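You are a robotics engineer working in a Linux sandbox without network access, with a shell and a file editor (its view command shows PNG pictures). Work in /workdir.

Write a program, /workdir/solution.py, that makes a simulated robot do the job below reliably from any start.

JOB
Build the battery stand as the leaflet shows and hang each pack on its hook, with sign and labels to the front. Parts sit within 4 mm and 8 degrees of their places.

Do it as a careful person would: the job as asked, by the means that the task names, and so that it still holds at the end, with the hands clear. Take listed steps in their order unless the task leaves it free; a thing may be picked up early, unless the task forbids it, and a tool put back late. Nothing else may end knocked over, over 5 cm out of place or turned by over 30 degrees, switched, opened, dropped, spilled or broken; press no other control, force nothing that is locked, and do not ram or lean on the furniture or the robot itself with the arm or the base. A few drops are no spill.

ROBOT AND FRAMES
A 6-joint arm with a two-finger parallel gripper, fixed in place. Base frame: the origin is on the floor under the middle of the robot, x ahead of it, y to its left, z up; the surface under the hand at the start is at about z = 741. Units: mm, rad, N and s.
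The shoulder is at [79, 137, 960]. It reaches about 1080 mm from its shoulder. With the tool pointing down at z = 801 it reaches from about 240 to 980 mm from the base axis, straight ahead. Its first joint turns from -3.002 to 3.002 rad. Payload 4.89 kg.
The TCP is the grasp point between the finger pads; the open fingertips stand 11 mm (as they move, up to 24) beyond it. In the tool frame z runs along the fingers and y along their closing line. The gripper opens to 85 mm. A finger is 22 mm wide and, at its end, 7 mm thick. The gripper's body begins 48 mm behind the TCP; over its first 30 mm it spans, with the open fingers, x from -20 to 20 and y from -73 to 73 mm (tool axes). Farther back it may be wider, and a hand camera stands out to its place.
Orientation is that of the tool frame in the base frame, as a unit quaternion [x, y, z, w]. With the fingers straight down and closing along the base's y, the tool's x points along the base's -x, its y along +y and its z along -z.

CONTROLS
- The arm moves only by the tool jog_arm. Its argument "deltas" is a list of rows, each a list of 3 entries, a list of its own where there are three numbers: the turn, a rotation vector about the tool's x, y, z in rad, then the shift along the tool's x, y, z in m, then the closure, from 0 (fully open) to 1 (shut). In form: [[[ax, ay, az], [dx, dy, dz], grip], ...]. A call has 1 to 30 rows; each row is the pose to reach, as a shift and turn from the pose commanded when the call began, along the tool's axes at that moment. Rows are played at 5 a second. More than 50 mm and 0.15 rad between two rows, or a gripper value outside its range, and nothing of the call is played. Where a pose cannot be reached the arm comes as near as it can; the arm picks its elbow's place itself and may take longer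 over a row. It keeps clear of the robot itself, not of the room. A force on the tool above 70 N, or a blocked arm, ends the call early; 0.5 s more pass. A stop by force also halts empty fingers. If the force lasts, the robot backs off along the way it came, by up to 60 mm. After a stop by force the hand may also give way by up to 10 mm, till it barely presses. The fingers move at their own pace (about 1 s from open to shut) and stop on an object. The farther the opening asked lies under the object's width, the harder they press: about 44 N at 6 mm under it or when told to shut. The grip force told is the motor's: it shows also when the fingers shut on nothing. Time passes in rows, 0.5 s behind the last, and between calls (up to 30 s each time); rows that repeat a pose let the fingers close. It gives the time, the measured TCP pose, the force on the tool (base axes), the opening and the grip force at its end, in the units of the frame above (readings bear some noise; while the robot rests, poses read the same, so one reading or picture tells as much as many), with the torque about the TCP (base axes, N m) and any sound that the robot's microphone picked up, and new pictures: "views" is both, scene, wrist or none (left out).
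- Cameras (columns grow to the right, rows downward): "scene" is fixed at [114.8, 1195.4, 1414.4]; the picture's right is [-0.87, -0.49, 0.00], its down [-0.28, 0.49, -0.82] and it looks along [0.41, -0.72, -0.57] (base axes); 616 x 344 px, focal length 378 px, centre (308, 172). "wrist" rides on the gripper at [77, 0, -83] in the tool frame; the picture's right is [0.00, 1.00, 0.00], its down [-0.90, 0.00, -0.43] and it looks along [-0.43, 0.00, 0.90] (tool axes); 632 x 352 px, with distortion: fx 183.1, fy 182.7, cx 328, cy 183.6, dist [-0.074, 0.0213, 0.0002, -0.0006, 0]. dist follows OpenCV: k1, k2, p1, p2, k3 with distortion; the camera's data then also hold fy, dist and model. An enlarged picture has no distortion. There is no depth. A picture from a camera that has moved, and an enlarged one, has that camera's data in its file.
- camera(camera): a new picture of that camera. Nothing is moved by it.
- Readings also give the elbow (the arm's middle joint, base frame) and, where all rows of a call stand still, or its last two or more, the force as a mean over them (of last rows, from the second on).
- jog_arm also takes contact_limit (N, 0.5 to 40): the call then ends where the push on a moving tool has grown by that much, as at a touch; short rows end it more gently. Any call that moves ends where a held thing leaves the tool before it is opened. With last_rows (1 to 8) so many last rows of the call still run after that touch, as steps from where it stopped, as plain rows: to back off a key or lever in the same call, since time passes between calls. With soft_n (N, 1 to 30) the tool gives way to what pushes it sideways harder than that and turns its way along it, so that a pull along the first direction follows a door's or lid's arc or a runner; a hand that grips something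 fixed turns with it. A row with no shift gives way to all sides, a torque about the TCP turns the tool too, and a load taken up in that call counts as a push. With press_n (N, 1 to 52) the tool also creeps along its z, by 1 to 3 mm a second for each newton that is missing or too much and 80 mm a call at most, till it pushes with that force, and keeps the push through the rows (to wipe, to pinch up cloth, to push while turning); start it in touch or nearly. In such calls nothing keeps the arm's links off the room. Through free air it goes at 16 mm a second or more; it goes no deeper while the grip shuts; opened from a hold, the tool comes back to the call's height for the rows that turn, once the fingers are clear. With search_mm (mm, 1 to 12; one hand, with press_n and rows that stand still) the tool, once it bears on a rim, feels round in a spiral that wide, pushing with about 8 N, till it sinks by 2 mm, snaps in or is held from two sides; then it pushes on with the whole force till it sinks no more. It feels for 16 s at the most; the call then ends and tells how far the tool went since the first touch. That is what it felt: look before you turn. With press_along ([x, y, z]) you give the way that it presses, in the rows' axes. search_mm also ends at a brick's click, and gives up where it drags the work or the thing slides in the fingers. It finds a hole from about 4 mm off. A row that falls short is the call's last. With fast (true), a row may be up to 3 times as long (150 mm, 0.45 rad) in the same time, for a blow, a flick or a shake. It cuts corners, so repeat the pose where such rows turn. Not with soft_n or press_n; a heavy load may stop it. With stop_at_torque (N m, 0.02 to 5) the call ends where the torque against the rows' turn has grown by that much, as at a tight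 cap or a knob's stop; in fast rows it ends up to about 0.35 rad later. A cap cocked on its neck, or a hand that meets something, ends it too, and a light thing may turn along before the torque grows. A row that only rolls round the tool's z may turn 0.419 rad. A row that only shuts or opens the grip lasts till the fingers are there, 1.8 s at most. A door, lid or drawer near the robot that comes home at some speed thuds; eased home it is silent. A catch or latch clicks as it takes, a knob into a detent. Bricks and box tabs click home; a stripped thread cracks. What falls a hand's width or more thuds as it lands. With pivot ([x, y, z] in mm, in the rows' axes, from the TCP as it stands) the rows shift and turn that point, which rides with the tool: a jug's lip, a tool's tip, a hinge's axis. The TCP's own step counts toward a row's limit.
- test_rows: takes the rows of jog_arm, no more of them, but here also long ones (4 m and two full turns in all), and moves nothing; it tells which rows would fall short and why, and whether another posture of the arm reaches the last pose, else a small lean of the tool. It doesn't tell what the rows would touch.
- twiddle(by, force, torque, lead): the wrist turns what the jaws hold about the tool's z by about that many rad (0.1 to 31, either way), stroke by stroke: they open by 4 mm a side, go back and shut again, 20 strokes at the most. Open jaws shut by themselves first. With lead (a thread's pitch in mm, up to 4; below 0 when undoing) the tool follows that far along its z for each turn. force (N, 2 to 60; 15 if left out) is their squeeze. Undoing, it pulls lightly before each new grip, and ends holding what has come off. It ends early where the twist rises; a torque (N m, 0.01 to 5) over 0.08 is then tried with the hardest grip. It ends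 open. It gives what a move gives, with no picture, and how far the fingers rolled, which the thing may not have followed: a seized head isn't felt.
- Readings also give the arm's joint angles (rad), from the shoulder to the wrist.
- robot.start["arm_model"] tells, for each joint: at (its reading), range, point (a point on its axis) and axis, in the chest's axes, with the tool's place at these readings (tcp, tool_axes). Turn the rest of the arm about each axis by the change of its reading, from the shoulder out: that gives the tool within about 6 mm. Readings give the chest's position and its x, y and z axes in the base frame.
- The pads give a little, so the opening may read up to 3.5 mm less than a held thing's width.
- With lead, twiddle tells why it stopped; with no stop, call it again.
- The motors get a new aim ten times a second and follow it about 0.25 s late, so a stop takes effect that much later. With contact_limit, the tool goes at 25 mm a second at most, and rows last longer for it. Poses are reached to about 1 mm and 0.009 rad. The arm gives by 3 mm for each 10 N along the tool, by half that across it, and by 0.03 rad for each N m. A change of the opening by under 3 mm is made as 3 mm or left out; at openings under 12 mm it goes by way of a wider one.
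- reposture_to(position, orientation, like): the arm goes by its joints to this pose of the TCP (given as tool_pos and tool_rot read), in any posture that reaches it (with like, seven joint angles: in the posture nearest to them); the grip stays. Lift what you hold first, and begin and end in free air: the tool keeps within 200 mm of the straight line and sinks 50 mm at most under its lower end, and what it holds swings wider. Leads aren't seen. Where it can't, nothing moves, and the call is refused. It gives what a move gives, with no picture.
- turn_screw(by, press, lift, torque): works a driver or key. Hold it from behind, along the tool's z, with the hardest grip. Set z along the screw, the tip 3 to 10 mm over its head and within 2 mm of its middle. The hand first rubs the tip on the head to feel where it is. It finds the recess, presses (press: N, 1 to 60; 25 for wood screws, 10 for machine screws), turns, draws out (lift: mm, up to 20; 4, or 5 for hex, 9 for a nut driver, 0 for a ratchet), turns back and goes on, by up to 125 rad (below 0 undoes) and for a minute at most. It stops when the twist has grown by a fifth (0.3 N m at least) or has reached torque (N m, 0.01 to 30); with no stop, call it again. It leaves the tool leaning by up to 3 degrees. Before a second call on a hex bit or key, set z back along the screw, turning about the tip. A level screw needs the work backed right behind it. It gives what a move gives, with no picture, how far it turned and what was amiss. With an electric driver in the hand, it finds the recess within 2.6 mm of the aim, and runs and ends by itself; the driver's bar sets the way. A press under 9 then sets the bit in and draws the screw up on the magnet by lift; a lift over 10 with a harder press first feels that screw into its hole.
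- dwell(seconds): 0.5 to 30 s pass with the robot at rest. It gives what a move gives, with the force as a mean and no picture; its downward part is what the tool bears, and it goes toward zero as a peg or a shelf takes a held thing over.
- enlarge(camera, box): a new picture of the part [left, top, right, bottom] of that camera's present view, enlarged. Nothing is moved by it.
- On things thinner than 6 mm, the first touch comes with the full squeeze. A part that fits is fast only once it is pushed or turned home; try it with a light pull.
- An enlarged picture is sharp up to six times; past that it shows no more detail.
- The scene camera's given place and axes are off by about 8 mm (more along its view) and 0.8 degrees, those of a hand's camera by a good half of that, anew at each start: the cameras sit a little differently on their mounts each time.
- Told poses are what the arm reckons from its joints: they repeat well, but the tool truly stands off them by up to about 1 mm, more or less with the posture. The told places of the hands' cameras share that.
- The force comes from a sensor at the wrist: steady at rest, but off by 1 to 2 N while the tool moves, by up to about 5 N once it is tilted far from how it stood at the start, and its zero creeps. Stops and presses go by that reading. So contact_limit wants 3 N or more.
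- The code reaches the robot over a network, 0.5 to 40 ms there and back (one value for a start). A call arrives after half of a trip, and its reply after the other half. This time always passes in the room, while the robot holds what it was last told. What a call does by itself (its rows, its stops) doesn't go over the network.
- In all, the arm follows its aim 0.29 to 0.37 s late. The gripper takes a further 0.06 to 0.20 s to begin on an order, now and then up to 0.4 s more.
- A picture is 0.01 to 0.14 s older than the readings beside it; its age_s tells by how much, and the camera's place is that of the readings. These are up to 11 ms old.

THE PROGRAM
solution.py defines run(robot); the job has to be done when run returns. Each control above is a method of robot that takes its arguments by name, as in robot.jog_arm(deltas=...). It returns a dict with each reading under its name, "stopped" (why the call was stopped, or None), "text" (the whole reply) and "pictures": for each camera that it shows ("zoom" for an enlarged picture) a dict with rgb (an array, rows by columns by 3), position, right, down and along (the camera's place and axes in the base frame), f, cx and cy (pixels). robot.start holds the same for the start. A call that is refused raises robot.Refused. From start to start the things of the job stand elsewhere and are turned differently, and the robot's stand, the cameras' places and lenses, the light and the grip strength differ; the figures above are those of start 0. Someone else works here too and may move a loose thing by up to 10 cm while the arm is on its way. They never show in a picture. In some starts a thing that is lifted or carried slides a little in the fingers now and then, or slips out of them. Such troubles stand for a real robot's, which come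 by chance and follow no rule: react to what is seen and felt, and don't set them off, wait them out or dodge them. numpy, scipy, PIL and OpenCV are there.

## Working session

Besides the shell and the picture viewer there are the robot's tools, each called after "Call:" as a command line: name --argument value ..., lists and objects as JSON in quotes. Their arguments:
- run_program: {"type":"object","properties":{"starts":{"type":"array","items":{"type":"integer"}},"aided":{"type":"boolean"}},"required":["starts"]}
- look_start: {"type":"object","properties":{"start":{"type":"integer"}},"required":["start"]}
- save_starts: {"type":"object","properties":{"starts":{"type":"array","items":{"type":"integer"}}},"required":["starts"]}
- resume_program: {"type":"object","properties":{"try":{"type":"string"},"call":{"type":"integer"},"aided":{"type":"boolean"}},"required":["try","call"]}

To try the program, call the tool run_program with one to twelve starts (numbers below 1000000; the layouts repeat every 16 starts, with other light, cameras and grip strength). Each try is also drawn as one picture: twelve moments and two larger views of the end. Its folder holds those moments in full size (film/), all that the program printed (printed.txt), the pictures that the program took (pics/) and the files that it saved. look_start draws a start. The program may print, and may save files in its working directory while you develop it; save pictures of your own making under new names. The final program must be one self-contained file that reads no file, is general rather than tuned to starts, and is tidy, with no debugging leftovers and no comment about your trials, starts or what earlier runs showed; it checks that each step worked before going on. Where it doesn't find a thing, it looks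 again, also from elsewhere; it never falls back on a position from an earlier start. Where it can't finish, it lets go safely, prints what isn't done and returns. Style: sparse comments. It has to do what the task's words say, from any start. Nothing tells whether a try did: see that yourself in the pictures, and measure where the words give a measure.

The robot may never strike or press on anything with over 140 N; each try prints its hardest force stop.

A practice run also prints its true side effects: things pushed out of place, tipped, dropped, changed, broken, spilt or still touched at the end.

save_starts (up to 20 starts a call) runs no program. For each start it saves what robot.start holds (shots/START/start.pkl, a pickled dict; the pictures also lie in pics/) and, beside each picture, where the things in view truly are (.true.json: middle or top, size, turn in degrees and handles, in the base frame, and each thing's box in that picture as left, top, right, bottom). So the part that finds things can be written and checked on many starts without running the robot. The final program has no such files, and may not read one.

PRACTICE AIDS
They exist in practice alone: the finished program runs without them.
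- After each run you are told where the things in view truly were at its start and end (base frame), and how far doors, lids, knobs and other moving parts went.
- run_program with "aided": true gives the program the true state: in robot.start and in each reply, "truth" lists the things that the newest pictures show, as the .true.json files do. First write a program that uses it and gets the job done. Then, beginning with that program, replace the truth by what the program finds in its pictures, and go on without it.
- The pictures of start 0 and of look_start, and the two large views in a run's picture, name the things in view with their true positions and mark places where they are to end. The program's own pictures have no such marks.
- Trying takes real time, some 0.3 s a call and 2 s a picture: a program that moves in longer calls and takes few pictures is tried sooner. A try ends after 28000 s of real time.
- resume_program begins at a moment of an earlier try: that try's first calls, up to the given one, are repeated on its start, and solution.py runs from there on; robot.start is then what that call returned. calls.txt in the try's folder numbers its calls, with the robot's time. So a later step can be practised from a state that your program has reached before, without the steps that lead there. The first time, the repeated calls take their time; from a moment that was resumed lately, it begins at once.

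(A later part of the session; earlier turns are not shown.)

```bash
cd /workdir && cat src/e_finder.py src/f_arm.py
```

```text
class Traces:
    """A shot's edges, sorted by the way that they face; those of known things count for little."""
    WAYS = 16

    def __init__(self, shot, paint, known, centre):
        self.shot = shot
        self.per_mm = shot.f / max(apply(inv(shot.T), centre)[2], 150)
        slopes = np.stack([cv2.Sobel(shot.rgb, -1, 1 - k, k) for k in (0, 1)], axis=-1)
        steepest = np.take_along_axis(slopes, norm(slopes).argmax(2)[..., None, None], 2)[:, :, 0]
        self.rows, self.columns = at = np.nonzero(cv2.Canny(*cv2.split((8 * steepest).astype(np.int16)), 90, 90))
        contrast = norm(norm(slopes[at])) / 4 / np.sqrt(shot.rgb[at].mean(1) + 30)
        self.strength = contrast ** 2 / (contrast ** 2 + 1.5) * self.novelty(known + shot.cover)[at]
        value = cv2.GaussianBlur(tint(shot.rgb, paint), (0, 0), 1.0)
        rise = np.c_[cv2.Sobel(value, -1, 1, 0)[at], cv2.Sobel(value, -1, 0, 1)[at]] / 2
        self.polarity = np.tanh((rise * unit(steepest[at])).sum(1))
        self.ways = self.way(steepest[at])

    def way(self, normals):
        return np.rint(np.arctan2(normals[..., 1], normals[..., 0]) * self.WAYS / (2 * np.pi)).astype(int) % self.WAYS

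    def novelty(self, known):
        mask = np.ones(self.shot.rgb.shape[:2], np.float32)
        for frame, half in zip(known.frames, known.halves):
            corners = apply(frame, CUBE * half)
            if apply(inv(self.shot.T), corners)[:, 2].min() < 5 or half.max() > 500:
                continue
            pixels = self.shot.project(corners).astype(np.int32)
            outline = cv2.convexHull(pixels)
            cv2.polylines(mask, [outline, pixels[[1, 3, 7, 5]]], True, 0.35, int(3 + 2 * self.per_mm))
            if half[:2].min() < 45:
                cv2.fillConvexPoly(mask, outline, 0.35)
        return mask

    def image(self, values):
        image = np.zeros(self.shot.rgb.shape[:2], np.float32)
        image[self.rows, self.columns] = values
        return image

    def interest(self, points):
        """How much there is near each point that the known things don't explain."""
        pixels = self.shot.project(points)
        near = cv2.GaussianBlur(self.image(self.strength ** 4), (0, 0), 4 * self.per_mm) * 10 * self.per_mm
        seen = np.tanh(2 * ndimage.map_coordinates(near, pixels.T[::-1], order=0))
        return 0.01 + np.where(self.shot.inside(pixels), seen, 0.02)

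    def widen(self, mm):
        size = max(mm * self.per_mm, 1.0)
        disc = cv2.getStructuringElement(cv2.MORPH_ELLIPSE, (2 * round(size) + 1,) * 2)
        maps = []
        for way in range(self.WAYS):
            facing = np.cos((self.ways - way) * 2 * np.pi / self.WAYS)
            values = self.strength * facing ** 6 * (0.62 - 0.38 * np.sign(facing) * self.polarity)
            maps.append(cv2.GaussianBlur(cv2.dilate(self.image(values), disc), (0, 0), 0.6 * size))
        self.maps = np.pad(np.array(maps) - 0.5 * np.mean(maps, axis=0), ((0, 0), (1, 1), (1, 1)))

    def rate(self, poses, shape, rows):
        """For each pose of the shape, how well these rows of its edge points lie on traces."""
        poses = (inv(self.shot.T) @ poses).astype(np.float32)
        q, a, b = (v[rows].astype(np.float32) @ poses[:, :3, :3].transpose(0, 2, 1)
                   for v in (shape.points, shape.a, shape.b))
        q += poses[:, None, :3, 3]
        sees_a, sees_b = (-np.einsum("ijk,ijk->ij", q, v)[..., None] for v in (a, b))
        normals = unit(np.sign(sees_a) * (sees_a * b[..., :2] - sees_b * a[..., :2]))
        radii = shape.radii[rows, None].astype(np.float32)
        weight = ((sees_a * sees_b < 0) + 0.3 * ((sees_a > 0) & (sees_b > 0) & (radii < 1.2)))[..., 0]
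        pixels = (q[..., :2] + radii * normals) / np.maximum(q[..., 2:], 1) * self.shot.f + self.shot.centre
        pixels = np.clip(pixels + 1.5, 0, np.array(self.maps.shape[:0:-1]) - 1).astype(int)
        values = self.maps[self.way(normals), pixels[..., 1], pixels[..., 0]]
        return (values * weight).sum(1) / (weight.sum(1) + 1)


def poses_of(places, turns, scales=1.0):
    poses = np.tile(np.eye(4), (len(places), 1, 1))
    poses[:, :3, :3], poses[:, :3, 3] = turns.as_matrix() * np.reshape(scales, (-1, 1, 1)), places
    return poses


def search(part, shots, known, centre, radius, level=False, doubt=0.0):
    """The likeliest poses of a part that lies within radius of a centre on the table, best first.

    level: it stands the right way up. doubt: how far the table's height, and the part's length, may be off."""
    rng, shape = np.random.default_rng(0), part.shape
    traces = [Traces(shot, shape.paints[0], known, centre) for shot in shots]
    levers = norm(np.cross(np.eye(3)[:, None], shape.points - shape.centre)).mean(axis=1)
    axes, quarters = (Z, Rotation.create_group("C2")) if level else (np.ones(3), Rotation.create_group("O"))

    def rate(poses, count):
        low = (poses[:, 2, :3] @ shape.corners.T).min(axis=1) + poses[:, 2, 3] - centre[2]
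        poses[:, 2, 3] += np.clip(low, -1.5 - doubt, 1.5 + doubt if level else 200) - low
        rows = rng.permutation(len(shape.points))[:count]
        merit = np.concatenate([np.mean([t.rate(chunk, shape, rows) for t in traces], axis=0)
                                for chunk in np.array_split(poses, 1 + len(poses) // 500)])
        return merit - np.clip((low - 15 - doubt) / 500, 0, 0.05)

    def vary(poses, size):
        n = len(poses)
        steps = size * rng.standard_t(2, (n, 7)) * (rng.random((n, 7)) < 0.5)
        turns = Rotation.from_rotvec(steps[:, 3:6] / levers * axes + (rng.random((n, 1)) < 0.15)
                                     * quarters[rng.integers(len(quarters), size=n)].as_rotvec())
        scales = np.clip(1 + steps[:, 6] / 250, *((part.scale + s * doubt / 250) / norm(poses[:, :3, 0]) for s in SIDES))
        pivots = np.where(rng.random((n, 1)) < 0.5, shape.centre, rng.choice(shape.points, n))
        return poses @ poses_of(steps[:, :3] + pivots - turns.apply(pivots) * scales[:, None], turns, scales)

    count = 24000
    seeds = centre + np.c_[rng.uniform(-radius, radius, (300000, 2)), rng.exponential(25, 300000)]
    odds = np.prod([t.interest(seeds) for t in traces], axis=0) ** (4 / len(traces))
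    tilts = rng.standard_normal((count, 3)) * rng.choice((0.03, 0.15, 0.4), (count, 1)) * axes
    turns = (Rotation.from_rotvec(tilts) * Rotation.from_rotvec(np.outer(rng.uniform(0, 2 * np.pi, count), Z))
             * quarters[rng.integers(len(quarters), size=count)])
    anchors = turns.apply(rng.choice(shape.points, count)) * part.scale
    poses = poses_of(rng.choice(seeds, count, p=odds / odds.sum()) - anchors, turns, part.scale)
    coarsest = np.clip(levers.max() / 12, 3.5, 9)
    for size, keep in zip(np.geomspace(coarsest, 1.2, 4), (160, 70, 30, 14)):
        for t in traces:
            t.widen(size)
        poses = poses[np.argsort(-rate(poses, 60 if len(poses) > 1000 else 400))]
        poses = poses[distinct(poses[:3000], shape, 2 * size, keep)]
        for _ in range(5):
            brood = vary(np.repeat(poses, 30, axis=0), 0.6 * size)
            brood[::30] = poses
            poses = brood[30 * np.arange(len(poses)) + rate(brood, 60 + 3000 // keep).reshape(-1, 30).argmax(1)]
    merit = rate(poses, 1000)
    order = np.argsort(-merit)
    order = order[distinct(poses[order], shape, 3, 6)]
    return [(m, Part(part.name, shape, pose(T[:3, 3], unit(T[:3, :3])), norm(T[:3, 0])))
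            for m, T in zip(merit[order], poses[order])]


def distinct(poses, shape, apart, most):
    """The indices of the first poses that differ from each other by this many mm."""
    marks = np.c_[shape.corners, np.ones(len(shape.corners))][:8:3] @ poses.transpose(0, 2, 1)
    left, chosen = np.arange(len(poses)), []
    while len(left) and len(chosen) < most:
        chosen.append(left[0])
        left = left[norm(marks[left] - marks[left[0]]).max(axis=1) > apart]
    return chosen


# ---------------------------------------------------------------- moving

class Chain:
    """The arm's kinematics, for choosing poses that it can reach."""

    def __init__(self, start):
        model = start["arm_model"]
        chest = pose(start["chest position"], np.array(start["chest axes"]).T)
        used = [i for i, axis in enumerate(model["axis"]) if any(axis)]
        self.home = np.array(model["at"])[used]
        self.range = np.array(model["range"])[used]
        self.points = apply(chest, np.array(model["point"])[used])
        self.axes = unit(np.array(model["axis"])[used] @ chest[:3, :3].T)
        self.tool = tool_pose(start)

    def forward(self, q):
        """The tool's pose, and each joint's axis and a point on it."""
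        R, t = np.eye(3), np.zeros(3)
        axes, points = [], []
        for axis, point, angle in zip(self.axes, self.points, q - self.home):
            axes.append(R @ axis)
            points.append(R @ point + t)
            R = R @ cv2.Rodrigues(axis * angle)[0]
            t = points[-1] - R @ point
        return pose(t, R) @ self.tool, np.array(axes), np.array(points)

    def links(self, q):
        """The bulk of the forearm and the wrist."""
        _, axes, points = self.forward(q)
        ends = [*points[2:5], points[5] - 100 * axes[5]]
        boxes = []
        for a, b, before, beyond in zip(ends, ends[1:], (50, 45, 40), (35, 55, 55)):
            along = unit(b - a)
            frame = upright(a, heading(along)) @ turn(-Y * np.arcsin(along[2]))
            boxes.append(Box((-before, norm(b - a) + beyond), 42, 42, frame=frame))
        return Solids.of(boxes)

    def bearing(self, point):
        return heading(point - self.points[0])

    def joints(self, T, margin=0.25):
        """Joint angles for a tool pose in the starting posture, or None."""
        q = self.home.copy()
        q[0] += wrap(self.bearing(apply(T, -300 * Z)) - self.bearing(self.tool[:3, 3]))
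        plumb = turn(swing(T[:3, 2], -Z)) @ T
        q[5] += heading(self.forward(q)[0][:3, :3].T @ plumb[:3, 0])
        for _ in range(25):
            now, axes, points = self.forward(q)
            error = np.r_[(T - now)[:3, 3] / 300, turn_of(T @ inv(now))]
            if norm(error) < 2e-3:
                q[5] = wrap(q[5])
                room = np.minimum(q - self.range[:, 0], self.range[:, 1] - q)
                good = room[:5].min() > margin and room[5] > margin / 3 and abs(np.sin(q[4])) > 0.15 + margin
                return q if good else None
            jacobian = np.hstack([np.cross(axes, now[:3, 3] - points) / 300, axes]).T
            step = np.linalg.solve(jacobian.T @ jacobian + 1e-3 * np.eye(6), jacobian.T @ error)
            q += step / max(1, norm(step) / 0.6)
        return None

    def line(self, A, B, step=40.0, angle=0.13):
        """Poses on the straight way from A to B, rolling the way that the wrist allows."""
        leans = [swing(-Z, T[:3, 2]) for T in (A, B)]
        yaws = [heading(-(turn(-v) @ T)[:3, 0]) for v, T in zip(leans, (A, B))]
        roll = wrap(yaws[1] - yaws[0])
        if abs(roll) > 0.15 or norm((B - A)[:3, 3]) > 60:
            qa, qb = self.joints(A, -0.1), self.joints(B, -0.1)
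            if qa is not None and qb is not None:
                allowed = (qb[0] - qa[0]) - (qb[5] - qa[5])
                roll = allowed + wrap(roll - allowed)
        sweep = abs(roll) + norm(leans[1] - leans[0])
        count = int(np.ceil(max(norm((B - A)[:3, 3]) / step, sweep / angle, 1)))
        return [pose(A[:3, 3] + k * (B - A)[:3, 3]) @ turn(leans[0] + k * (leans[1] - leans[0]))
                @ hand((0, 0, 0), yaws[0] + k * roll) for k in np.arange(1, count + 1) / count]


def tool_pose(reply):
    return pose(reply["tool_pos"], Rotation.from_quat(reply["tool_rot"]).as_matrix())


class Mover:
    """Moves the tool, and what it holds, clear of the things that it knows."""

    def __init__(self, robot):
        self.robot = robot
        self.chain = Chain(robot.start)
        self.table = Part("table", TABLE, shift(z=TABLE_HEIGHT))
        self.parts = [self.table, Part("pedestal", PEDESTAL)]
        self.held = self.hold = None
        self.closure = 0.0
        self.read(robot.start)
        self.aim = self.tool.copy()

    def read(self, reply):
        self.tool = tool_pose(reply)
        self.angles = np.delete(reply["joint angles"], 2)
        self.width = reply["grip_width"]
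        self.force = np.array(reply.get("mean force", reply["contact_force"]))
        if self.held:
            self.held.T = self.tool @ self.hold

    def play(self, poses, **options):
        """Runs through the poses; returns why it was stopped, or None."""
        for first in range(0, len(poses), 30):
            chunk, before = poses[first:first + 30], self.width
            steps = [inv(self.aim) @ T for T in chunk]
            rows = [[turn_of(D).tolist(), (D[:3, 3] / 1000).tolist(), self.closure] for D in steps]
            reply = self.robot.jog_arm(deltas=rows, **options)
            self.read(reply)
            stopped = reply["stopped"]
            if not stopped and norm((chunk[-1] - self.tool)[:3, 3]) > 12:
                stopped = "the arm fell short"
            self.aim = (self.tool if stopped else chunk[-1]).copy()
            if self.held and (self.width < 0.4 * before or "left the tool" in (stopped or "")):
                part, self.held = self.held, None
                part.lost = True
                raise Trouble(f"the {part.name} slipped out of the fingers")
            if stopped:
                return stopped
        return None

    def move(self, T, step=40.0, **options):
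        return self.play(self.chain.line(self.aim, T, step) + [T], **options)

    def grip(self, width):
        self.closure = float(np.clip(1 - width / 85, 0, 1))
        self.play([self.aim])

    def settle(self, T, point):
        """Corrects the aim until this point of the tool's frame reads as it should at pose T."""
        for _ in range(4):
            error, twist = apply(T, point) - apply(self.tool, point), turn_of(T @ inv(self.tool))
            aim = self.aim.copy()
            if np.abs(twist).max() > 0.007:
                aim[:3, :3] = turn(0.7 * twist)[:3, :3] @ aim[:3, :3]
                error = (T - self.tool)[:3, 3]
            elif np.abs(error).max() < 0.55:
                return
            self.play([pose(np.clip(0.9 * error, -2, 2) * (np.abs(error) > 0.45)) @ aim] * 2)

    def things(self, *skip):
        return sum((p.solids for p in self.parts if not (p.lost or p is self.held or p in skip)), Solids())

    def load(self):
        """The hand and what it holds, in the tool's frame."""
        carried = self.held.shape.solids.moved(self.hold, self.held.scale) if self.held else Solids()
        return gripper(self.width) + carried

    def clearance(self, T, things, load, margin=0.25):
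        """The room around the arm and its load at a tool pose; far below zero if out of reach."""
        q = self.chain.joints(T, margin)
        return -np.inf if q is None else (load.moved(T) + self.chain.links(q)).gap(things)

    def raised(self, T, z):
        """The pose at height z, drawn in until it is within reach."""
        T = shift(z=z - T[2, 3]) @ T
        for _ in range(12):
            if self.chain.joints(T, 0.2) is not None:
                break
            T = pose(-20 * direction(self.chain.bearing(T[:3, 3]), np.pi / 2)) @ T
        return T

    def route(self, B):
        """The poses of a free way to B, or None."""
        A, things, load = self.aim, self.things(), self.load()
        ends = [(T[:3, 3], self.clearance(T, things, load, -0.1)) for T in (A, B)]

        def free(T):
            need = min(18, *(room - 1.5 + 0.3 * max(0, norm(T[:3, 3] - at) - 45) for at, room in ends))
            return self.clearance(T, things, load, 0.1) > max(need, -5)

        for rise in (None, 0, 30, 60, 100, 140, 190, 240, 300):
            via = [] if rise is None else [self.raised(T, max(A[2, 3], B[2, 3]) + rise) for T in (A, B)]
            legs = list(zip([A] + via, via + [B]))
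            if all(free(T) for a, b in legs for T in self.chain.line(a, b, 20, 0.2)):
                return [T for a, b in legs for T in self.chain.line(a, b) + [b]] + [B]
        return None

    def go(self, B, route=None):
        route = route or self.route(B)
        stopped = self.play(route) if route else "there is no free way for the arm"
        if stopped:
            raise Trouble(stopped)
```

```bash
cd /workdir && cat src/g_observer.py src/h_handler.py dev/collect3.py dev/lib.py dev/t_survey.py dev/t_find.py
```

```text
# ---------------------------------------------------------------- looking

class Observer(Mover):
    """Takes pictures and keeps the model of the things true to them."""
    GRAIN = 0.3

    def __init__(self, robot):
        super().__init__(robot)
        self.mounts = {"wrist": Mount(), "scene": Mount()}

    def zoom(self, camera, box, most=np.inf):
        picture = self.robot.enlarge(camera=camera, box=[float(v) for v in box])["pictures"]["zoom"]
        cover = gripper(self.width).moved(self.tool) + self.chain.links(self.angles)
        return Shot(picture, self.mounts[camera], cover, most)

    def look(self, points, camera="wrist", margin=8):
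        """An enlarged picture of the points, and of the margin around them, from where the camera is."""
        lens = self.robot.start["pictures"][camera]
        told = self.tool @ CAMERA if camera == "wrist" else camera_pose(lens)
        q = apply(inv(told @ self.mounts[camera].T), (points[:, None] + margin * CUBE).reshape(-1, 3))
        rays = np.c_[np.clip(q[:, :2] / np.maximum(q[:, 2:], 5), -2, 2), np.ones(len(q))]
        matrix = np.array([[lens["f"], 0, lens["cx"]], [0, lens["f"], lens["cy"]], [0, 0, 1]])
        pixels = cv2.projectPoints(rays, 0 * X, 0 * X, matrix, np.array(lens.get("dist", np.zeros(5))))[0][:, 0]
        size = np.array(lens["rgb"].shape[1::-1])
        low, high = np.clip(pixels.min(axis=0), 0, size), np.clip(pixels.max(axis=0), 0, size)
        half = np.maximum((high - low) / 2, size / 11.8)
        middle = np.clip((low + high) / 2, half, size - half)
        return self.zoom(camera, [*(middle - half), *(middle + half)], max(q[:, 2].mean(), 80) / self.GRAIN)

    def view(self, points, toward, distance=220, skip=()):
        """Brings the hand's camera to see the points, from as near the direction `toward` as it can."""
        centre = (points.min(axis=0) + points.max(axis=0)) / 2
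        distance = max(distance, 2 * norm(points - centre).max())
        things, load, screens = self.things(), self.load(), self.things(self.table, *skip)
        options = []
        for azimuth, tilt, far in itertools.product(range(0, 360, 30), (10, 22, 35, 48), (1, 1.35)):
            back = direction(heading(toward) + azimuth * DEG, tilt * DEG)
            eye = centre + back * distance * far
            cost = norm(back - toward) + 0.3 * far + 0.7 * screens.hide(points, eye).mean()
            for roll in range(0, 360, 45):
                T = (pose(eye) @ turn(swing(Z, back)) @ hand((0, 0, 0), heading(back) + roll * DEG, -10 * DEG)
                     @ pose(-CAMERA[:3, 3]))
                x, y, z = (apply(inv(T), points) - CAMERA[:3, 3]).T
                missed = ((x < -0.58 * z) | (x > 0.33 * z) | (np.abs(y) > 1.2 * z)).mean()
                options.append((cost + 1.5 * missed + 0.2 * lean(T) + 0.05 * norm(T[:3, 0] - self.aim[:3, 0]), T))
        for _, T in sorted(options, key=lambda option: option[0]):
            route = self.clearance(T, things, load) > 22 and self.route(T)
            if route:
                return self.go(T, route)
        raise Trouble("the camera can't get a view")


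# ---------------------------------------------------------------- handling

class Handler(Observer):
    """Grips parts, carries them and puts them down."""
    PAD = np.array(list(itertools.product(range(-10, 11, 4), SIDES, (-1, -3, -5, -7, -9, -12, -16, -20))))

    def plan(self, part, start, goals, pinches):
        """The best grip for taking the part from start to a goal: tool pose in the part, width; or None."""
        options = []
        for (rank, (axis, width, spot)), angle, side in itertools.product(enumerate(pinches), range(48), SIDES):
            y = side * np.eye(3)[axis]
            z = turn(y * angle * 7.5 * DEG)[:3, (axis + 1) % 3]
            G = pose(np.array(spot) * part.scale, np.c_[np.cross(y, z), y, z]) @ shift(z=-fingertip(width))
            for goal in goals:
                a, b = lean(start @ G), lean(goal @ G)
                if a < 65 * DEG and b < 95 * DEG:
                    blind = max(0, spot[0] * G[0, 0])
                    options.append((a * a + b * b + 0.05 * rank + 0.016 * blind, G, width * part.scale, goal))
        things, best, grip = self.things(part), np.inf, None
        for cost, G, width, goal in sorted(options, key=lambda option: option[0]):
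            if cost >= best:
                break
            joints = [self.chain.joints(shift(z=z) @ T @ G) for T in (start, goal) for z in (0, 70)]
            if any(q is None for q in joints):
                continue
            G, touch = self.deepest(part, G, width, (start, goal), things)
            a, b = joints[0][5], joints[2][5]
            if touch >= 4:
                cost += 0.02 * (abs(a) + abs(b) + abs(a - b)) + 8 / touch
                if cost < best:
                    best, grip = cost, (G, width)
        return grip

    def deepest(self, part, G, width, places, things):
        """The grip, pushed on as far as there is room at all places, and how much of a pad then touches."""
        body = part.shape.solids.moved(np.eye(4), part.scale)
        bulk = gripper(width) + sum((gripper(width + 14).moved(shift(z=-z)) for z in (0, 25, 50, 70)), Solids())
        for depth in np.arange(10, -12, -1.5):
            H = G @ shift(z=depth)
            if (gripper(width + 2).moved(H).gap(body, 2) > 0.5
                    and all(bulk.moved(T @ H).gap(things, 2) > 1 for T in places)):
                if min(self.clearance(T @ H, things, Solids()) for T in places) < 8:
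                    break
                pads = self.PAD * (1, width / 2 - 0.3, 1) + Z * fingertip(width)
                return H, body.contain(apply(H, pads)).sum() / 2
        return G, 0

    def take(self, part, G, width):
        """From above the grip G, with the fingers open: closes on the part and lifts it."""
        T = part.T @ G
        if self.move(T @ shift(z=-2), 5, contact_limit=8):
            if norm((T - self.tool)[:3, 3]) > 5:
                raise Trouble(f"something is in the way of the {part.name}")
        else:
            self.settle(T, 15 * Z)
        self.grip(0)
        self.play([self.aim] * 2)
        if not max(width - 3.5, 1) < self.width < width + 2.5:
            raise Trouble(f"the fingers missed the {part.name}")
        hold = inv(self.tool) @ part.T
        pads = shift(z=fingertip(width) - 8)
        hold = pads @ turn(swing(hold[:3, :3] @ G[:3, 1], Y)) @ inv(pads) @ hold
        self.held, self.hold = part, shift(y=-(hold @ G)[1, 3]) @ hold
        if self.move(shift(z=45) @ self.aim, 5, contact_limit=15):
            raise Trouble(f"the {part.name} is caught")

    def lower(self, height):
        """Lowers the held part until it bears on something; returns how far above the height that is."""
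        for limit in (5, 9):
            way = max(self.held.T[2, 3] - height, 0)
            steps = np.r_[np.arange(1.5, min(way, 8), 1.5), np.arange(9, way - 1, 3), way + np.arange(7)]
            stopped = self.play([shift(z=-z) @ self.aim for z in steps], contact_limit=limit)
            left = self.held.T[2, 3] - height
            if not stopped or left < 2.5 or way - left < 9:
                break
        return left

    def release(self):
        self.held = None
        self.grip(self.width + 12)
        self.play([self.aim @ shift(z=-z) for z in (0, 5, 15, 30, 50, 70, 70)])

import pickle
NAMES={'post':'forked post','bar':'cross bar','sign':'header sign','hook':'display hook','pack':'battery pack','foot':'stand foot'}
class Dev(Handler):
    def zoom(s,camera,box,most=np.inf):
        o=s.robot.enlarge(camera=camera,box=[float(v) for v in box]); pic=o['pictures']['zoom']; s.truth=o['truth']
        cover=gripper(s.width).moved(s.tool)+s.chain.links(s.angles)
        s.log.append(dict(tag=s.tag,camera=camera,pic=pic,most=most,cover=(cover.frames,cover.halves),truth=s.truth,mount=s.mounts[camera].T.copy(),tool=s.tool.copy(),width=s.width,
             parts=[(p.name,getattr(p,'key',None),p.T.copy(),p.scale,p.lost) for p in s.parts]))
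        return Shot(pic,s.mounts[camera],cover,most)
def run(robot):
    s=Dev(robot); s.log=[]
    TT=[]
    for t in robot.start['truth']:
        if not any(t['name']==o['name'] and t['centre']==o['centre'] for o in TT): TT.append(t)
    g=lambda n:[t for t in TT if t['name']==n]
    k=g('stand foot')[0]['size'][0]/244; z0=g('stand foot')[0]['foot_top_z'][0]
    rng=np.random.default_rng(int(robot.start['tool_pos'][0]*10))
    mk=lambda n,sh,t,off=(0,0,0):Part(n,sh,upright([*t['centre'][:2],t['foot_top_z'][0]],t['yaw']*DEG)@pose(np.array(off)*k),k)
    foot=mk('foot',FOOT,g('stand foot')[0]); sign=mk('sign',SIGN,g('header sign')[0]); bar=mk('bar',BAR,g('cross bar')[0])
    key=lambda t:np.array(t['centre'])@sign.T[:3,0]
    posts=[mk('post',POST,t) for t in sorted(g('forked post'),key=key)][::-1]; hooks=[mk('hook',HOOK,t,(0,26.3,1)) for t in sorted(g('display hook'),key=key)]
    packs=[mk('pack',PACKS[c],t) for c,t in zip(('blue','orange','green'),sorted(g('battery pack'),key=key))]
    for p,c in zip(packs,('blue','orange','green')): p.key=c
    s.table.T=shift(z=z0)
    s.parts+=[foot,sign,bar,*posts,*hooks,*packs,Part('fb',FRAME_BOARD,sign.at(z=-8),k),Part('leaflet',LEAFLET,sign.at(z=-8)),Part('wall',WALL,sign.at(z=-8)),Part('hb',HOOK_BOARD,packs[1].at(0,-55,-8),k)]
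    def sweep(b):
        s.go(hand(s.chain.points[0]*(1,1,0)+490*direction(b,np.pi/2)+Z*1110,b,5*DEG))
    try:
        sweep(s.chain.bearing(s.tool[:3,3])); s.tag='fingers'
        fing=Part('f',OPEN_FINGERS,s.tool); fs=[(fing,s.zoom('wrist',b)) for b in([150,185,506,352],[185,190,290,280],[366,190,471,280])]
        m=s.mounts['wrist']; print(fit(fs[:1],{m:leeway(4,4,4,.5,.5,.5)}),fit(fs,{m:leeway(1,1,1,.3,.3,.3)}))
        s.tag='wide'; s.zoom('wrist',[0,0,632,352])
        c=foot.T[:3,3]
        for d in(-30,0,30):
            sweep(s.chain.bearing(c)+d*DEG); s.tag='sweep'; s.look(c+np.array([430*direction(a,np.pi/2) for a in np.arange(0,6.2,.5)]))
        s.tag='scene'; s.look(np.vstack([p.corners for p in [foot,sign,*posts,*packs]]),'scene')
        order=[posts[0],hooks[0],packs[1],bar,hooks[1],packs[2*rng.integers(2)],sign]
        for n in rng.permutation(7)[:4]:
            p=order[n]
            G,w=s.plan(p,p.T,[p.T],p.shape.pinches)
            s.closure=1-(w+14)/85; s.go(p.T@G@shift(z=-70)); s.take(p,G,w)
            for _ in range(50):
                u=rng.uniform(.2,1.1); at=(p.T[:3,3]*(1-u)+c*u+rng.normal(0,30,3))*(1,1,0)+Z*(z0+rng.uniform(70,200))
                B=upright(at,heading(p.T[:3,0])+rng.uniform(-1.5,1.5))@inv(s.hold)
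                if s.clearance(B,s.things(),s.load())>15: break
            s.go(B); s.held=None; s.closure=0; s.play([s.aim@shift(0,y,0) for y in(0,0,10,20)]); s.play([s.aim]*8)
            p.lost=True; at=at*(1,1,0)+Z*z0; b=s.chain.bearing(at)
            ring=at+np.array([230*direction(a,np.pi/2) for a in np.arange(0,6.2,.5)])
            seen=[]
            for a in(180,60,-60):
                s.view(at+(ring-at)*.7,direction(b+a*DEG,25*DEG),380); s.tag=('far',s.parts.index(p),at); s.look(ring); seen+=s.truth
            ts=[t for t in seen if t['name']==NAMES[p.name] and all(norm(np.array(t['centre'])-o['centre'])>6 for o in TT if o['name']==t['name'])]
            print(p.name,at,ts[:1])
            if not ts: continue
            t=min(ts,key=lambda t:norm(t['centre']-at)); TT.append(t); r=norm(p.corners-p.centre).max()+25
            ring=t['centre']+np.array([r*direction(a,np.pi/2) for a in np.arange(0,6.2,.5)])
            for a in(-60,60,180):
                s.view(t['centre']+(ring-t['centre'])*.7,direction(b+a*DEG,35*DEG)); s.tag=('near',s.parts.index(p),t); s.look(ring)
    except Trouble as e: print('TROUBLE',e)
    pickle.dump(s.log,open('data.pkl','wb'))
    print('\n'*3000)
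import glob, pickle, sys, time, os
from PIL import Image
for _f in sorted(glob.glob('/workdir/src/*.py')): exec(compile(open(_f).read(),_f,'exec'))
np.set_printoptions(precision=2,suppress=True,linewidth=170)
def draw(shot,parts,others=(),k=1,crop=None):
    im=cv2.resize((255*(shot.rgb.clip(0,255)/255)**.75).astype(np.uint8),None,fx=k,fy=k,interpolation=cv2.INTER_CUBIC)
    for part in parts:
        e=Edges(part,shot,part.solids+(others or Solids())+shot.cover)
        if not e.count: continue
        e.measure(4); pl,m=e.nearest(np.zeros(e.count),1.)
        for p,w in zip(e.pixels,m):
            cv2.circle(im,tuple(np.rint(((p+.5)*k-.5)*16).astype(int)),12,(0,255,0) if w>.4 else (255,0,255),-1,cv2.LINE_AA,4)
    return im
def tile(ims,cols,name='tmp/a.png',sc=1):
    h=max(i.shape[0] for i in ims); w=max(i.shape[1] for i in ims); rows=(len(ims)+cols-1)//cols
    M=np.zeros((h*rows,w*cols,3),np.uint8)
    for k,i in enumerate(ims): M[k//cols*h:k//cols*h+i.shape[0],k%cols*w:k%cols*w+i.shape[1]]=i
    if sc!=1: M=cv2.resize(M,None,fx=sc,fy=sc,interpolation=cv2.INTER_AREA)
    Image.fromarray(M).save('/workdir/'+name)
def show(T): return f'{T[:3,3]} {turn_of(T)/DEG}'
def merit(sights,others,width):
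    tot=0;n=0
    for part,shot in sights:
        e=Edges(part,shot,part.solids+(others or Solids())+shot.cover)
        if e.count:
            e.measure(int(3*width+1)); tot+=e.nearest(np.zeros(e.count),width)[1]@e.weight; n+=e.weight.sum()
    return tot/max(n,1)
def tune(make,P,sets,refit,plan=((3,2.),(1.5,1.5),(.6,1.),(.4,1.))):
    def put(Q):
        sh=make(**Q)
        for sights,_ in sets:
            for part,_ in sights: part.shape=sh
    for span,width in plan:
        for k in P:
            xs=P[k]+np.linspace(-span,span,9); ys=[]
            for x in xs:
                put({**P,k:x}); ys.append(np.mean([merit(s,o,width) for s,o in sets]))
            P[k]=round(float(xs[np.argmax(ndimage.gaussian_filter1d(ys,.7,mode='nearest'))]),2)
        put(P); r=refit()
    print(P,r)
    return P
def grid(im,u0,u1,v0,v1,k,st=5):
    im=np.ascontiguousarray(im); o=im.copy()
    for u in range(int(np.ceil(u0/st))*st,int(u1),st):
        x=int((u-u0)*k); cv2.line(o,(x,0),(x,9999),(255,0,0) if u%(2*st) else (0,0,255),1)
        if u%(2*st)==0: cv2.putText(im,str(u),(x+2,12),0,.4,(0,0,0),1)
    for v in range(int(np.ceil(v0/st))*st,int(v1),st):
        y=int((v1-v)*k); cv2.line(o,(0,y),(9999,y),(255,0,0) if v%(2*st) else (0,0,255),1)
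        if v%(2*st)==0: cv2.putText(im,str(v),(2,y-2),0,.4,(0,0,0),1)
    return cv2.addWeighted(im,.7,o,.3,0)
def ortho(shot,O,U,V,u0,u1,v0,v1,k,st=5):
    u,v=np.meshgrid(np.arange(u0,u1,1/k),np.arange(v1,v0,-1/k))
    im=shot.sample(shot.project(O+u[...,None]*U+v[...,None]*V)).astype(np.uint8)
    return grid(im,u0,u1,v0,v1,k,st)
def shape_of(n,k): return PACKS[k] if k else dict(table=TABLE,pedestal=PEDESTAL,foot=FOOT,sign=SIGN,bar=BAR,post=POST,hook=HOOK,fb=FRAME_BOARD,hb=HOOK_BOARD,leaflet=LEAFLET,wall=WALL)[n]
def load(f):
    L=pickle.load(open(f,'rb'))
    for r in L:
        m=Mount(); m.T=r['mount']; r['shot']=Shot(r['pic'],m,Solids(*r['cover']),r['most']); ps=[]
        for n,k,T,sc,lost in r['parts']:
            p=Part(n,shape_of(n,k),T,sc); p.lost=lost; p.key=k; ps.append(p)
        r['parts']=ps
    return L
SETS=[f for f in sorted(glob.glob('/workdir/runs/01[12]_*/data.pkl')) if os.path.getsize(f)>1e5]
exec(open('dev/lib.py').read())
ims=[]
for f in SETS[int(sys.argv[1])::2]:
    L=load(f); m=Mount(); fing=Part('f',OPEN_FINGERS,L[0]['tool'])
    for r in L: r['shot'].mount=m
    fs=[(fing,r['shot']) for r in L[:3]]; res=[]; t0=time.time()
    for z in(-12,-6,0,6,12):
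      for y in(-4,4):
        m.T=shift(0,y,z); fit(fs[:1],{m:leeway(4,3,3,.5,.5,.5)}); res.append((fit(fs,{m:leeway(1,1,1,.3,.3,.3)}),m.T))
    m.T=max(res,key=lambda r:r[0])[1]
    print(f.split('/')[-2],np.array([r[0] for r in res]),show(m.T),'%.1fs'%(time.time()-t0))
    P={p.name:p for p in L[0]['parts']}; c=L[3]['tool'][:3,3]*(1.2,1.2,0)+Z*741
    known=Solids()
    for name,rs,rad in(('foot',L[3:4],700),('foot',L[4:7],150),('fb',L[3:7],550),('hb',L[3:7],550)):
        p=P[name]; shots=[r['shot'] for r in rs]
        res=search(Part(name,p.shape,scale=.96 if name=='foot' else k),shots,known,c,rad,True,14 if name=='foot' else 0); out=[]
        for mm,g in res[:4]:
            sc=fit([(g,x) for x in shots],{g:leeway(1,1,1,0,0,1,.003)},known,False)
            out.append('%.2f/%.2f e%.0f y%.0f'%(mm,sc,norm(g.centre-p.centre),wrap(heading(g.T[:3,0])-heading(p.T[:3,0]))/DEG))
        g=res[0][1]; print('  ',name,out,'%.3f %.3f'%(g.scale,p.scale))
        if name=='foot': c=g.T[:3,3].copy(); k=g.scale
        if len(rs)==1: c[2]=741
        else: known=known+g.solids
exec(open('dev/lib.py').read())
mode=sys.argv[1]; names=sys.argv[2].split(','); ims=[]
for f in SETS:
    L=load(f); R=[r for r in L if r['tag'][0]==mode]; N={r['tag'][1]:r['tag'][2] for r in L if r['tag'][0]=='near'}
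    for i in range(0,len(R),3):
        rs=R[i:i+3]; r=rs[0]; p=r['parts'][r['tag'][1]]; t=N.get(r['tag'][1])
        if p.name not in names or not t: continue
        known=sum((q.solids for q in r['parts'] if not q.lost),Solids()); z=r['parts'][0].T[2,3]
        c=r['tag'][2] if mode=='far' else np.array([*t['centre'][:2],z])
        shots=[x['shot'] for x in rs]; t0=time.time()
        res=search(p,shots,known,c,260 if mode=='far' else norm(p.corners-p.centre).max()+20)
        dt=time.time()-t0; out=[]
        for m,g in res[:3]:
            sc=fit([(g,x) for x in shots],{g:leeway(1,1,1,2,2,2,frame=pose(g.shape.centre))},known,False)
            out.append('%.2f/%.2f e%.0f t%.0f'%(m,sc,norm(g.centre-t['centre']),np.arccos(g.T[2,2])/DEG))
        print(f.split('/')[-2][4:],p.name,'tilt',t['tilt'],'%.1fs'%dt,out,flush=True)
        g=res[0][1]; ims+=[cv2.resize(draw(x,[g],known),(316,176),interpolation=cv2.INTER_AREA) for x in shots[:2]]
tile(ims,4,name=f'tmp/{mode}.png')
```

```bash
cd /workdir && cat dev/proto.py && ls runs shots old old/src1
```

```text
import functools, pickle
gripper=functools.cache(Gripper)
np.set_printoptions(precision=1,suppress=True,linewidth=170)
GRIPS={'post':(16,lambda s:(0,0,155),(0,90,180,270)),'bar':(6,lambda s:(-15*s,0,19),(0,180)),'sign':(6,lambda s:(-20*s,0,56),(0,180)),
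       'hook':(13,lambda s:(0,0,23.5),(0,180)),'pack':(3,lambda s:(18*s,0,84),(0,180))}
NAMES={'post':'forked post','bar':'cross bar','sign':'header sign','hook':'display hook','pack':'battery pack','foot':'stand foot'}
def show(T): return f'{T[:3,3]} {turn_of(T)/DEG}'
class Job:
    def __init__(s,robot):
        s.robot=robot; s.arm=Arm(robot); s.chain=s.arm.chain; s.mount=Mount(); s.parts=[]; s.held=None; s.truth=robot.start['truth']; s.n=0
    def zoom(s,box):
        o=s.robot.enlarge(camera='wrist',box=[float(b) for b in box]); s.truth=o['truth']
        return Shot(o['pictures']['zoom'],s.mount,[Part('hand',gripper(round(s.arm.width)),s.arm.tool)])
    def look(s,pts,pad=8):
        q=apply(inv(s.arm.tool@CAMERA@s.mount.T),pts); n=np.clip(q[:,:2]/np.maximum(q[:,2:],5),-2,2); r2=(n**2).sum(1)[:,None]
        uv=n*(1-.074*r2+.0213*r2*r2)*183+[328,183.6]
        lo=np.clip(uv.min(0)-pad,0,[632,352]); hi=np.clip(uv.max(0)+pad,0,[632,352]); half=np.maximum((hi-lo)/2,[53,30]); c=np.clip((lo+hi)/2,half,[632,352]-half)
        return s.zoom([*(c-half),*(c+half)])
    def fit(s,tag,sights,free,search=True):
        T0={p:p.T.copy() for p in free}
        sc=fit(sights,free,s.parts,search)
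        print(f'{s.n} fit {tag} {sc:.2f}',*[show(inv(T0[p])@p.T)+s.err(p) for p in free])
        ims=[]
        for shot in list(dict.fromkeys(x for _,x in sights))[-2:]:
            im=shot.rgb.clip(0,255).astype(np.uint8)
            for part,x in sights:
                if x is shot:
                    e=Edges(part,shot,Solids.of({part,*s.parts,*shot.cover} if part.shape.boxes else []))
                    if not e.count: continue
                    e.measure(4); pl,m=e.nearest(np.zeros(e.count),1.)
                    for p,w in zip(e.pixels,m): cv2.circle(im,tuple(np.rint(p*16).astype(int)),12,(0,255,0) if w>.4 else (255,0,255),-1,cv2.LINE_AA,4)
            cv2.putText(im,f'{s.n} {tag} {sc:.2f}',(5,20),0,.6,(0,255,255),2)
            cv2.imwrite(f'fit{s.n:03d}_{len(ims)}.jpg',im[:,:,::-1]); ims.append(im)
        s.n+=1
        return sc
    def err(s,p):
        if not isinstance(p,Part) or p.name not in NAMES: return ''
        c=p.world((p.shape.corners.min(0)+p.shape.corners.max(0))/2)
        ts=[t for t in s.truth if t['name']==NAMES[p.name]]
        if not ts: return ' notruth'
        t=min(ts,key=lambda t:norm(c-t['centre']))
        return f' ERR {c-t["centre"]} yaw {wrap(heading(p.T[:3,0])-t["yaw"]*DEG)/DEG:.1f} tilt {np.arccos(min(1,p.T[2,2]))/DEG:.1f}/{t["tilt"]}'
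    def clearance(s,poses,width=None,skip=()):
        pts=gripper(round(s.arm.width if width is None else width)).skin
        if s.held: pts=np.vstack([pts,apply(s.hold,skin(s.held.shape.boxes)*s.held.scale)])
        sol=Solids.of([p for p in s.parts if p is not s.held and p not in skip]); out=[]
        for T in poses:
            near=norm(sol.frames[:,:3,3]-T[:3,3])-norm(sol.halves)<200
            out.append(Solids(sol.frames[near],sol.halves[near]).distance(apply(T,pts)).min())
        return np.array(out)
    def route(s,B):
        A=s.arm.aim; ends=s.clearance([A,B])
        def raised(T,z):
            T=shift(z=z-T[2,3])@T; b=s.chain.bearing(T[:3,3])
            for _ in range(12):
                if s.chain.joints(T,.2) is not None: break
                T=shift(-20*np.cos(b),-20*np.sin(b))@T
            return T
        for up in(None,0,30,60,100,140,190,240,300):
            z=max(A[2,3],B[2,3])+(up or 0)
            via=[A,B] if up is None else [A,raised(A,z),raised(B,z),B]
            fine=[T for a,b in zip(via,via[1:]) for T in s.chain.line(a,b,20,.2)]
            P=np.array(fine)[:,:3,3]
            need=np.minimum(18,np.minimum(ends[0]-1.5+.3*np.maximum(0,norm(P-A[:3,3])-45),ends[1]-1.5+.3*np.maximum(0,norm(P-B[:3,3])-45)))
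            if (s.clearance(fine)>=need).all() and all(s.chain.joints(T,.1) is not None for T in fine[::2]):
                return [T for a,b in zip(via,via[1:]) for T in s.chain.line(a,b)+[b]]
        raise Trouble('no way')
    def go(s,B):
        st=s.arm.play(s.route(B)+[B]); s.sync()
        if st: print('STOP',s.arm.reply['text']); raise Trouble(st)
    def sync(s):
        if s.held: s.held.T=s.arm.tool@s.hold
        extra={k:v for k,v in s.arm.reply.items() if k not in s.robot.start and k not in('truth',"joints allow a turn about the tool's z of")}
        if extra: print('EXTRA',extra)
    def view(s,t,options):
        for yaw,tilt,dist in options:
            H=hand((0,0,0),yaw,tilt*DEG); H[:3,3]=t-H[:3,:3]@(CAMERA[:3,3]+dist*np.array([-.17,0,.985]))
            if s.chain.joints(H) is not None and s.clearance([H])[0]>20:
                s.go(H); return True
        print('no view'); return False
    def grasp(s,part,goal,lift):
        w,pt,yaws=GRIPS[part.name]; w*=part.scale; best=[]
        for tilt in(0,15,-15,25,35,45):
            for yaw in yaws:
                G=hand(np.array(pt(np.cos(yaw*DEG)))*part.scale,yaw*DEG,tilt*DEG)@shift(z=10-fingertip(w))
                Ts=[part.T@G,shift(z=lift)@part.T@G,goal@G,shift(z=60)@goal@G]
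                qs=[s.chain.joints(T) for T in Ts]
                if any(q is None for q in qs): continue
                c=s.clearance(Ts[::2],w+12,[part]).min()
                if c>1: best.append((abs(qs[0][5])+abs(qs[2][5])+abs(qs[0][5]-qs[2][5])-min(c,4),yaw,tilt,c,G))
            if best: b=min(best,key=lambda b:b[0]); print('grasp',part.name,b[1:4]); return b[4]
        raise Trouble('no grasp')
    def settle(s,T,point):
        for i in range(4):
            e=apply(T,point)-apply(s.arm.tool,point); w=turn_of(T@inv(s.arm.tool))
            if abs(e).max()<.55 and abs(w).max()<.007: break
            A=s.arm.aim.copy()
            if abs(w).max()>=.007: A[:3,:3]=turn(w*.7)[:3,:3]@A[:3,:3]; e=(T-s.arm.tool)[:3,3]
            s.arm.play([pose(e*.9*(abs(e)>.45))@A]*2)
        s.sync(); print('  settle',i,apply(T,point)-apply(s.arm.tool,point),turn_of(T@inv(s.arm.tool))/DEG)
    def slide(s,steps,**kw):
        st=s.arm.play([pose(d)@s.arm.aim for d in steps],**kw); s.sync(); return st
    def inhand(s,tag,shot=None):
        p=s.held; shot=shot or s.look(p.corners()); across=abs(s.hold[1,0])>.5
        sc=s.fit(tag,[(p,shot)],{p:leeway(.3,1,1,1,.1,.1) if across else leeway(1,.3,1,.1,1,.1)}); print('   w',s.arm.width,s.arm.force,s.arm.reply['gripper_force'],s.arm.reply['clock'])
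        s.hold=inv(s.arm.tool)@p.T
    def pick(s,part,goal,lift):
        G=s.grasp(part,goal,lift); w=GRIPS[part.name][0]*part.scale
        P=part.T@G; yaw=heading(-P[:3,0]); c=P[:3,3]; shots=[]
        s.arm.closure=0
        if s.view(c,[(yaw+d*DEG,t,r) for r in(220,280) for t in(20,35) for d in sorted((90,-90),key=lambda d:abs(wrap(yaw+d*DEG-s.chain.bearing(c))))+[50,-50]]): shots.append(s.look(part.corners()))
        s.fit('side',[(part,x) for x in shots],{part:leeway(2,2,.5,0,0,1.5)})
        s.go(part.T@G@shift(z=-50)); shots.append(s.look(part.corners()))
        sc=s.fit('pre',[(part,x) for x in shots],{part:leeway(1,1,.7,.7,.3,1)})
        s.arm.grip(w+16); s.arm.move(part.T@G@shift(z=-28)); s.settle(part.T@G@shift(z=-28),[0,0,15])
        st=s.arm.move(s.arm.aim@shift(z=28),5,contact_limit=8)
        if st: raise Trouble(st)
        s.settle(part.T@G,[0,0,15])
        s.arm.grip(0); s.arm.play([s.arm.aim]*2)
        H=inv(s.arm.tool)@part.T; k=0 if abs(H[1,0])>.5 else 1
        H=shift(z=12)@turn(swing(H[:3,k],Y*np.sign(H[1,k])))@shift(z=-12)@H; H[1,3]=0
        s.held,s.hold=part,H; s.sync(); print('  gripped',s.arm.width,s.arm.force,s.arm.reply['gripper_force'])
        if s.arm.width<max(w-3.5,.8): raise Trouble('empty')
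        s.slide([Z*z for z in np.r_[np.arange(5,lift,8),lift,lift,lift]]); s.inhand('lifted')
    def lower(s,goal,depth,point):
        T=shift(z=depth+3)@goal@inv(s.hold); s.arm.play(s.chain.line(s.arm.aim,T,10)+[T]); s.settle(T,apply(s.hold,point))
        zs=np.r_[np.arange(1.5,8,1.5),np.arange(10,depth-1,3),np.arange(max(depth,9),depth+6.1,1)]
        st=s.slide([-Z*z for z in zs],contact_limit=5)
        print('  lowered',st,show(inv(goal)@s.held.T),s.arm.force,s.arm.reply['moment'])
        return (inv(goal)@s.held.T)[2,3]<2.5
    def release(s,goal):
        p=s.held; s.arm.grip(s.arm.width+12); s.held=None; p.T=goal.copy()
        s.arm.play([s.arm.aim@shift(z=-z) for z in(0,5,15,30,45,45,45)]); s.arm.grip(85)
        s.fit('placed',[(p,s.look(p.corners()))],{p:leeway(1,1,1,2,2,2)})
def run(robot):
    s=Job(robot); a=s.arm
    fing=Part('f',OPEN_FINGERS,a.tool); fs=[(fing,s.zoom(b)) for b in([150,185,506,352],[185,190,290,280],[366,190,471,280])]
    s.fit('fingers',fs[:1],{s.mount:leeway(4,4,4,.5,.5,.5)}); s.fit('fingers',fs,{s.mount:leeway(1,1,1,.3,.3,.3)})
    TT=robot.start['truth']; g=lambda n:[t for t in TT if t['name']==n]
    k=g('stand foot')[0]['size'][0]/244; z0=g('stand foot')[0]['foot_top_z'][0]
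    mk=lambda n,sh,t,off=(0,0,0):Part(n,sh,upright([*t['centre'][:2],t['foot_top_z'][0]],t['yaw']*DEG)@pose(np.array(off)*k),k)
    foot=mk('foot',FOOT,g('stand foot')[0]); sign=mk('sign',SIGN,g('header sign')[0]); bar=mk('bar',BAR,g('cross bar')[0])
    key=lambda t:np.array(t['centre'])@sign.T[:3,0]
    posts=[mk('post',POST,t) for t in sorted(g('forked post'),key=key)][::-1]; hooks=[mk('hook',HOOK,t,(0,26.3,1)) for t in sorted(g('display hook'),key=key)]
    packs=[mk('pack',PACKS[c],t) for c,t in zip(PACKS,sorted(g('battery pack'),key=key))]
    s.parts=[foot,sign,bar,*posts,*hooks,*packs,Part('b',FRAME_BOARD,sign.at(z=-8),k),Part('l',LEAFLET,sign.at(z=-8)),Part('b',HOOK_BOARD,packs[1].at(0,-55,-8),k),Part('t',TABLE,shift(z=z0-1))]
    c=foot.T[:3,3]; b=s.chain.bearing(c); shots=[]
    for yaw,tilt,dist in((0,30,320),(-90,5,300),(80,5,300)):
        if s.view(c,[(b+yaw*DEG,tilt,dist+d) for d in(0,50,100)]): shots.append(s.look(foot.corners()))
    ff=[(foot,x) for x in shots]
    s.fit('foot',ff,{foot:leeway(2,2,2,0,0,1,.005),s.mount:leeway(.5,.5,.3,.3,.3,.1)})
    s.fit('joint',fs*3+ff,{foot:leeway(1,1,1,0,0,.5,.005),s.mount:leeway(.7,.7,.5,.3,.3,.1)})
    for p in s.parts[:-3]: p.scale=foot.scale
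    def target(p,t,yaws,lee):
        shots=[]
        for y in yaws:
            if s.view(t,[(y+d,20,r) for r in(220,280,340) for d in (sorted((0,np.pi),key=lambda d:abs(wrap(y+d-b))))]): shots.append(s.look(p.corners()))
        s.fit('target',[(p,x) for x in shots],{p:lee})
    def put(part,goal,lift,depth,ref,near,lee,point=(0,0,0)):
        print('=====',part.name)
        s.pick(part,goal(),lift)
        s.go(shift(z=depth+20)@goal()@inv(s.hold)); s.inhand('hover')
        x=s.look(near()); s.fit('ref',[(r,x) for r in ref],{r:lee for r in ref})
        if not s.lower(goal(),depth*foot.scale,point): s.inhand('jam'); raise Trouble('jam')
        s.release(goal())
    cube=lambda T,h:apply(T,np.array(list(itertools.product((-1,1),repeat=3)))*h)
    yaw=heading(foot.T[:3,0])
    try:
        for p,x in zip(posts,sorted((-100,100),key=lambda x:-norm(foot.at(x,30)[:3,3]-sign.T[:3,3]))):
            flip=turn(Z*np.pi*(p.T[:3,0]@foot.T[:3,0]<0))
            put(p,lambda:foot.at(x,30,12)@flip,50,38,[foot],lambda:cube(foot.at(x,30,30),35),leeway(1,1,.3,0,0,.3))
        for p in posts: target(p,p.at(z=160)[:3,3],[yaw+np.pi/2],leeway(.3,.3,.3,.5,.5,.5))
        def span(z,flip=0):
            u,v=sorted((p.at(z=170)[:3,3] for p in posts),key=lambda u:u@foot.T[:3,0]); return upright((u+v)/2+Z*(z-170)*foot.scale,heading(v-u)+flip*np.pi)
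        nearpost=lambda:min(posts,key=lambda p:norm((a.tool@CAMERA-p.T)[:2,3]))
        flip=bar.T[:3,0]@foot.T[:3,0]<0
        put(bar,lambda:span(137,flip),30,38,posts,lambda:cube(nearpost().at(z=160),20),leeway(.3,.3,.3,.2,.2,.2))
        target(bar,bar.T[:3,3],[yaw+np.pi/2],leeway(1,1,.5,.3,.1,.3))
        for p,x in zip(hooks,(-58,0,58)):
            put(p,lambda:bar.at(-x if flip else x,0,2)@turn(Z*np.pi*flip),35,20,[bar],lambda:cube(bar.at(-x if flip else x,0,15),(45,15,15)),leeway(.5,.7,.3,0,0,.2))
        for p,h in zip(packs,(hooks[2],hooks[0],hooks[1])):
            print('===== pack')
            target(h,h.T[:3,3],[yaw+np.pi/2,yaw],leeway(1,1,.5,1,.3,1.5))
            at=lambda q:upright(h.world(q),heading(h.T[:3,0]))@pose(-HOLE*p.scale)
            s.pick(p,at(PEG[2]),35)
            s.go(at((0,-85,12))@inv(s.hold)); s.inhand('hover')
            s.fit('ref',[(h,s.look(h.corners()))],{h:leeway(.5,.5,.3,.3,.1,.5)})
            for q in PEG:
                T=at(q)@inv(s.hold); st=a.move(pose((T-a.tool)[:3,3])@a.aim if q!=PEG[0] else T,3,contact_limit=4); s.settle(T,apply(s.hold,HOLE*p.scale)); print(st,a.force)
            s.fit('threaded',[(h,s.look(h.corners()))],{h:leeway(.5,.5,.3,.3,.1,.5)})
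            s.slide([-Z*z for z in(1,2,2.7,2.7)]); s.release(shift(z=-3)@at(PEG[2]))
        put(sign,lambda:span(159),30,16,posts,lambda:cube(nearpost().at(z=160),20),leeway(.3,.3,.3,.2,.2,.2))
    except Trouble as e: print('TROUBLE',e)
    print('\n'*3000)
old:
src1

old/src1:
a_geom.py
b_arm.py
c_parts.py
d_kit.py
e_vision.py

runs:
002_start1
003_start0
004_start0
006_start12
007_start1
007_start12
007_start28
007_start3
008_start12
009_start0
009_start12
010_start1
010_start10
010_start11
010_start16
010_start2
010_start3
010_start4
010_start5
010_start6
010_start7
010_start8
010_start9
011_start5
012_start11
012_start13
012_start2
012_start28
012_start3
012_start8
012_start9

shots:
0
1
10
11
12
13
14
15
16
17
18
19
2
20
21
22
23
24
25
26
27
28
29
3
30
31
32
34
4
43
45
5
6
7
8
9
```

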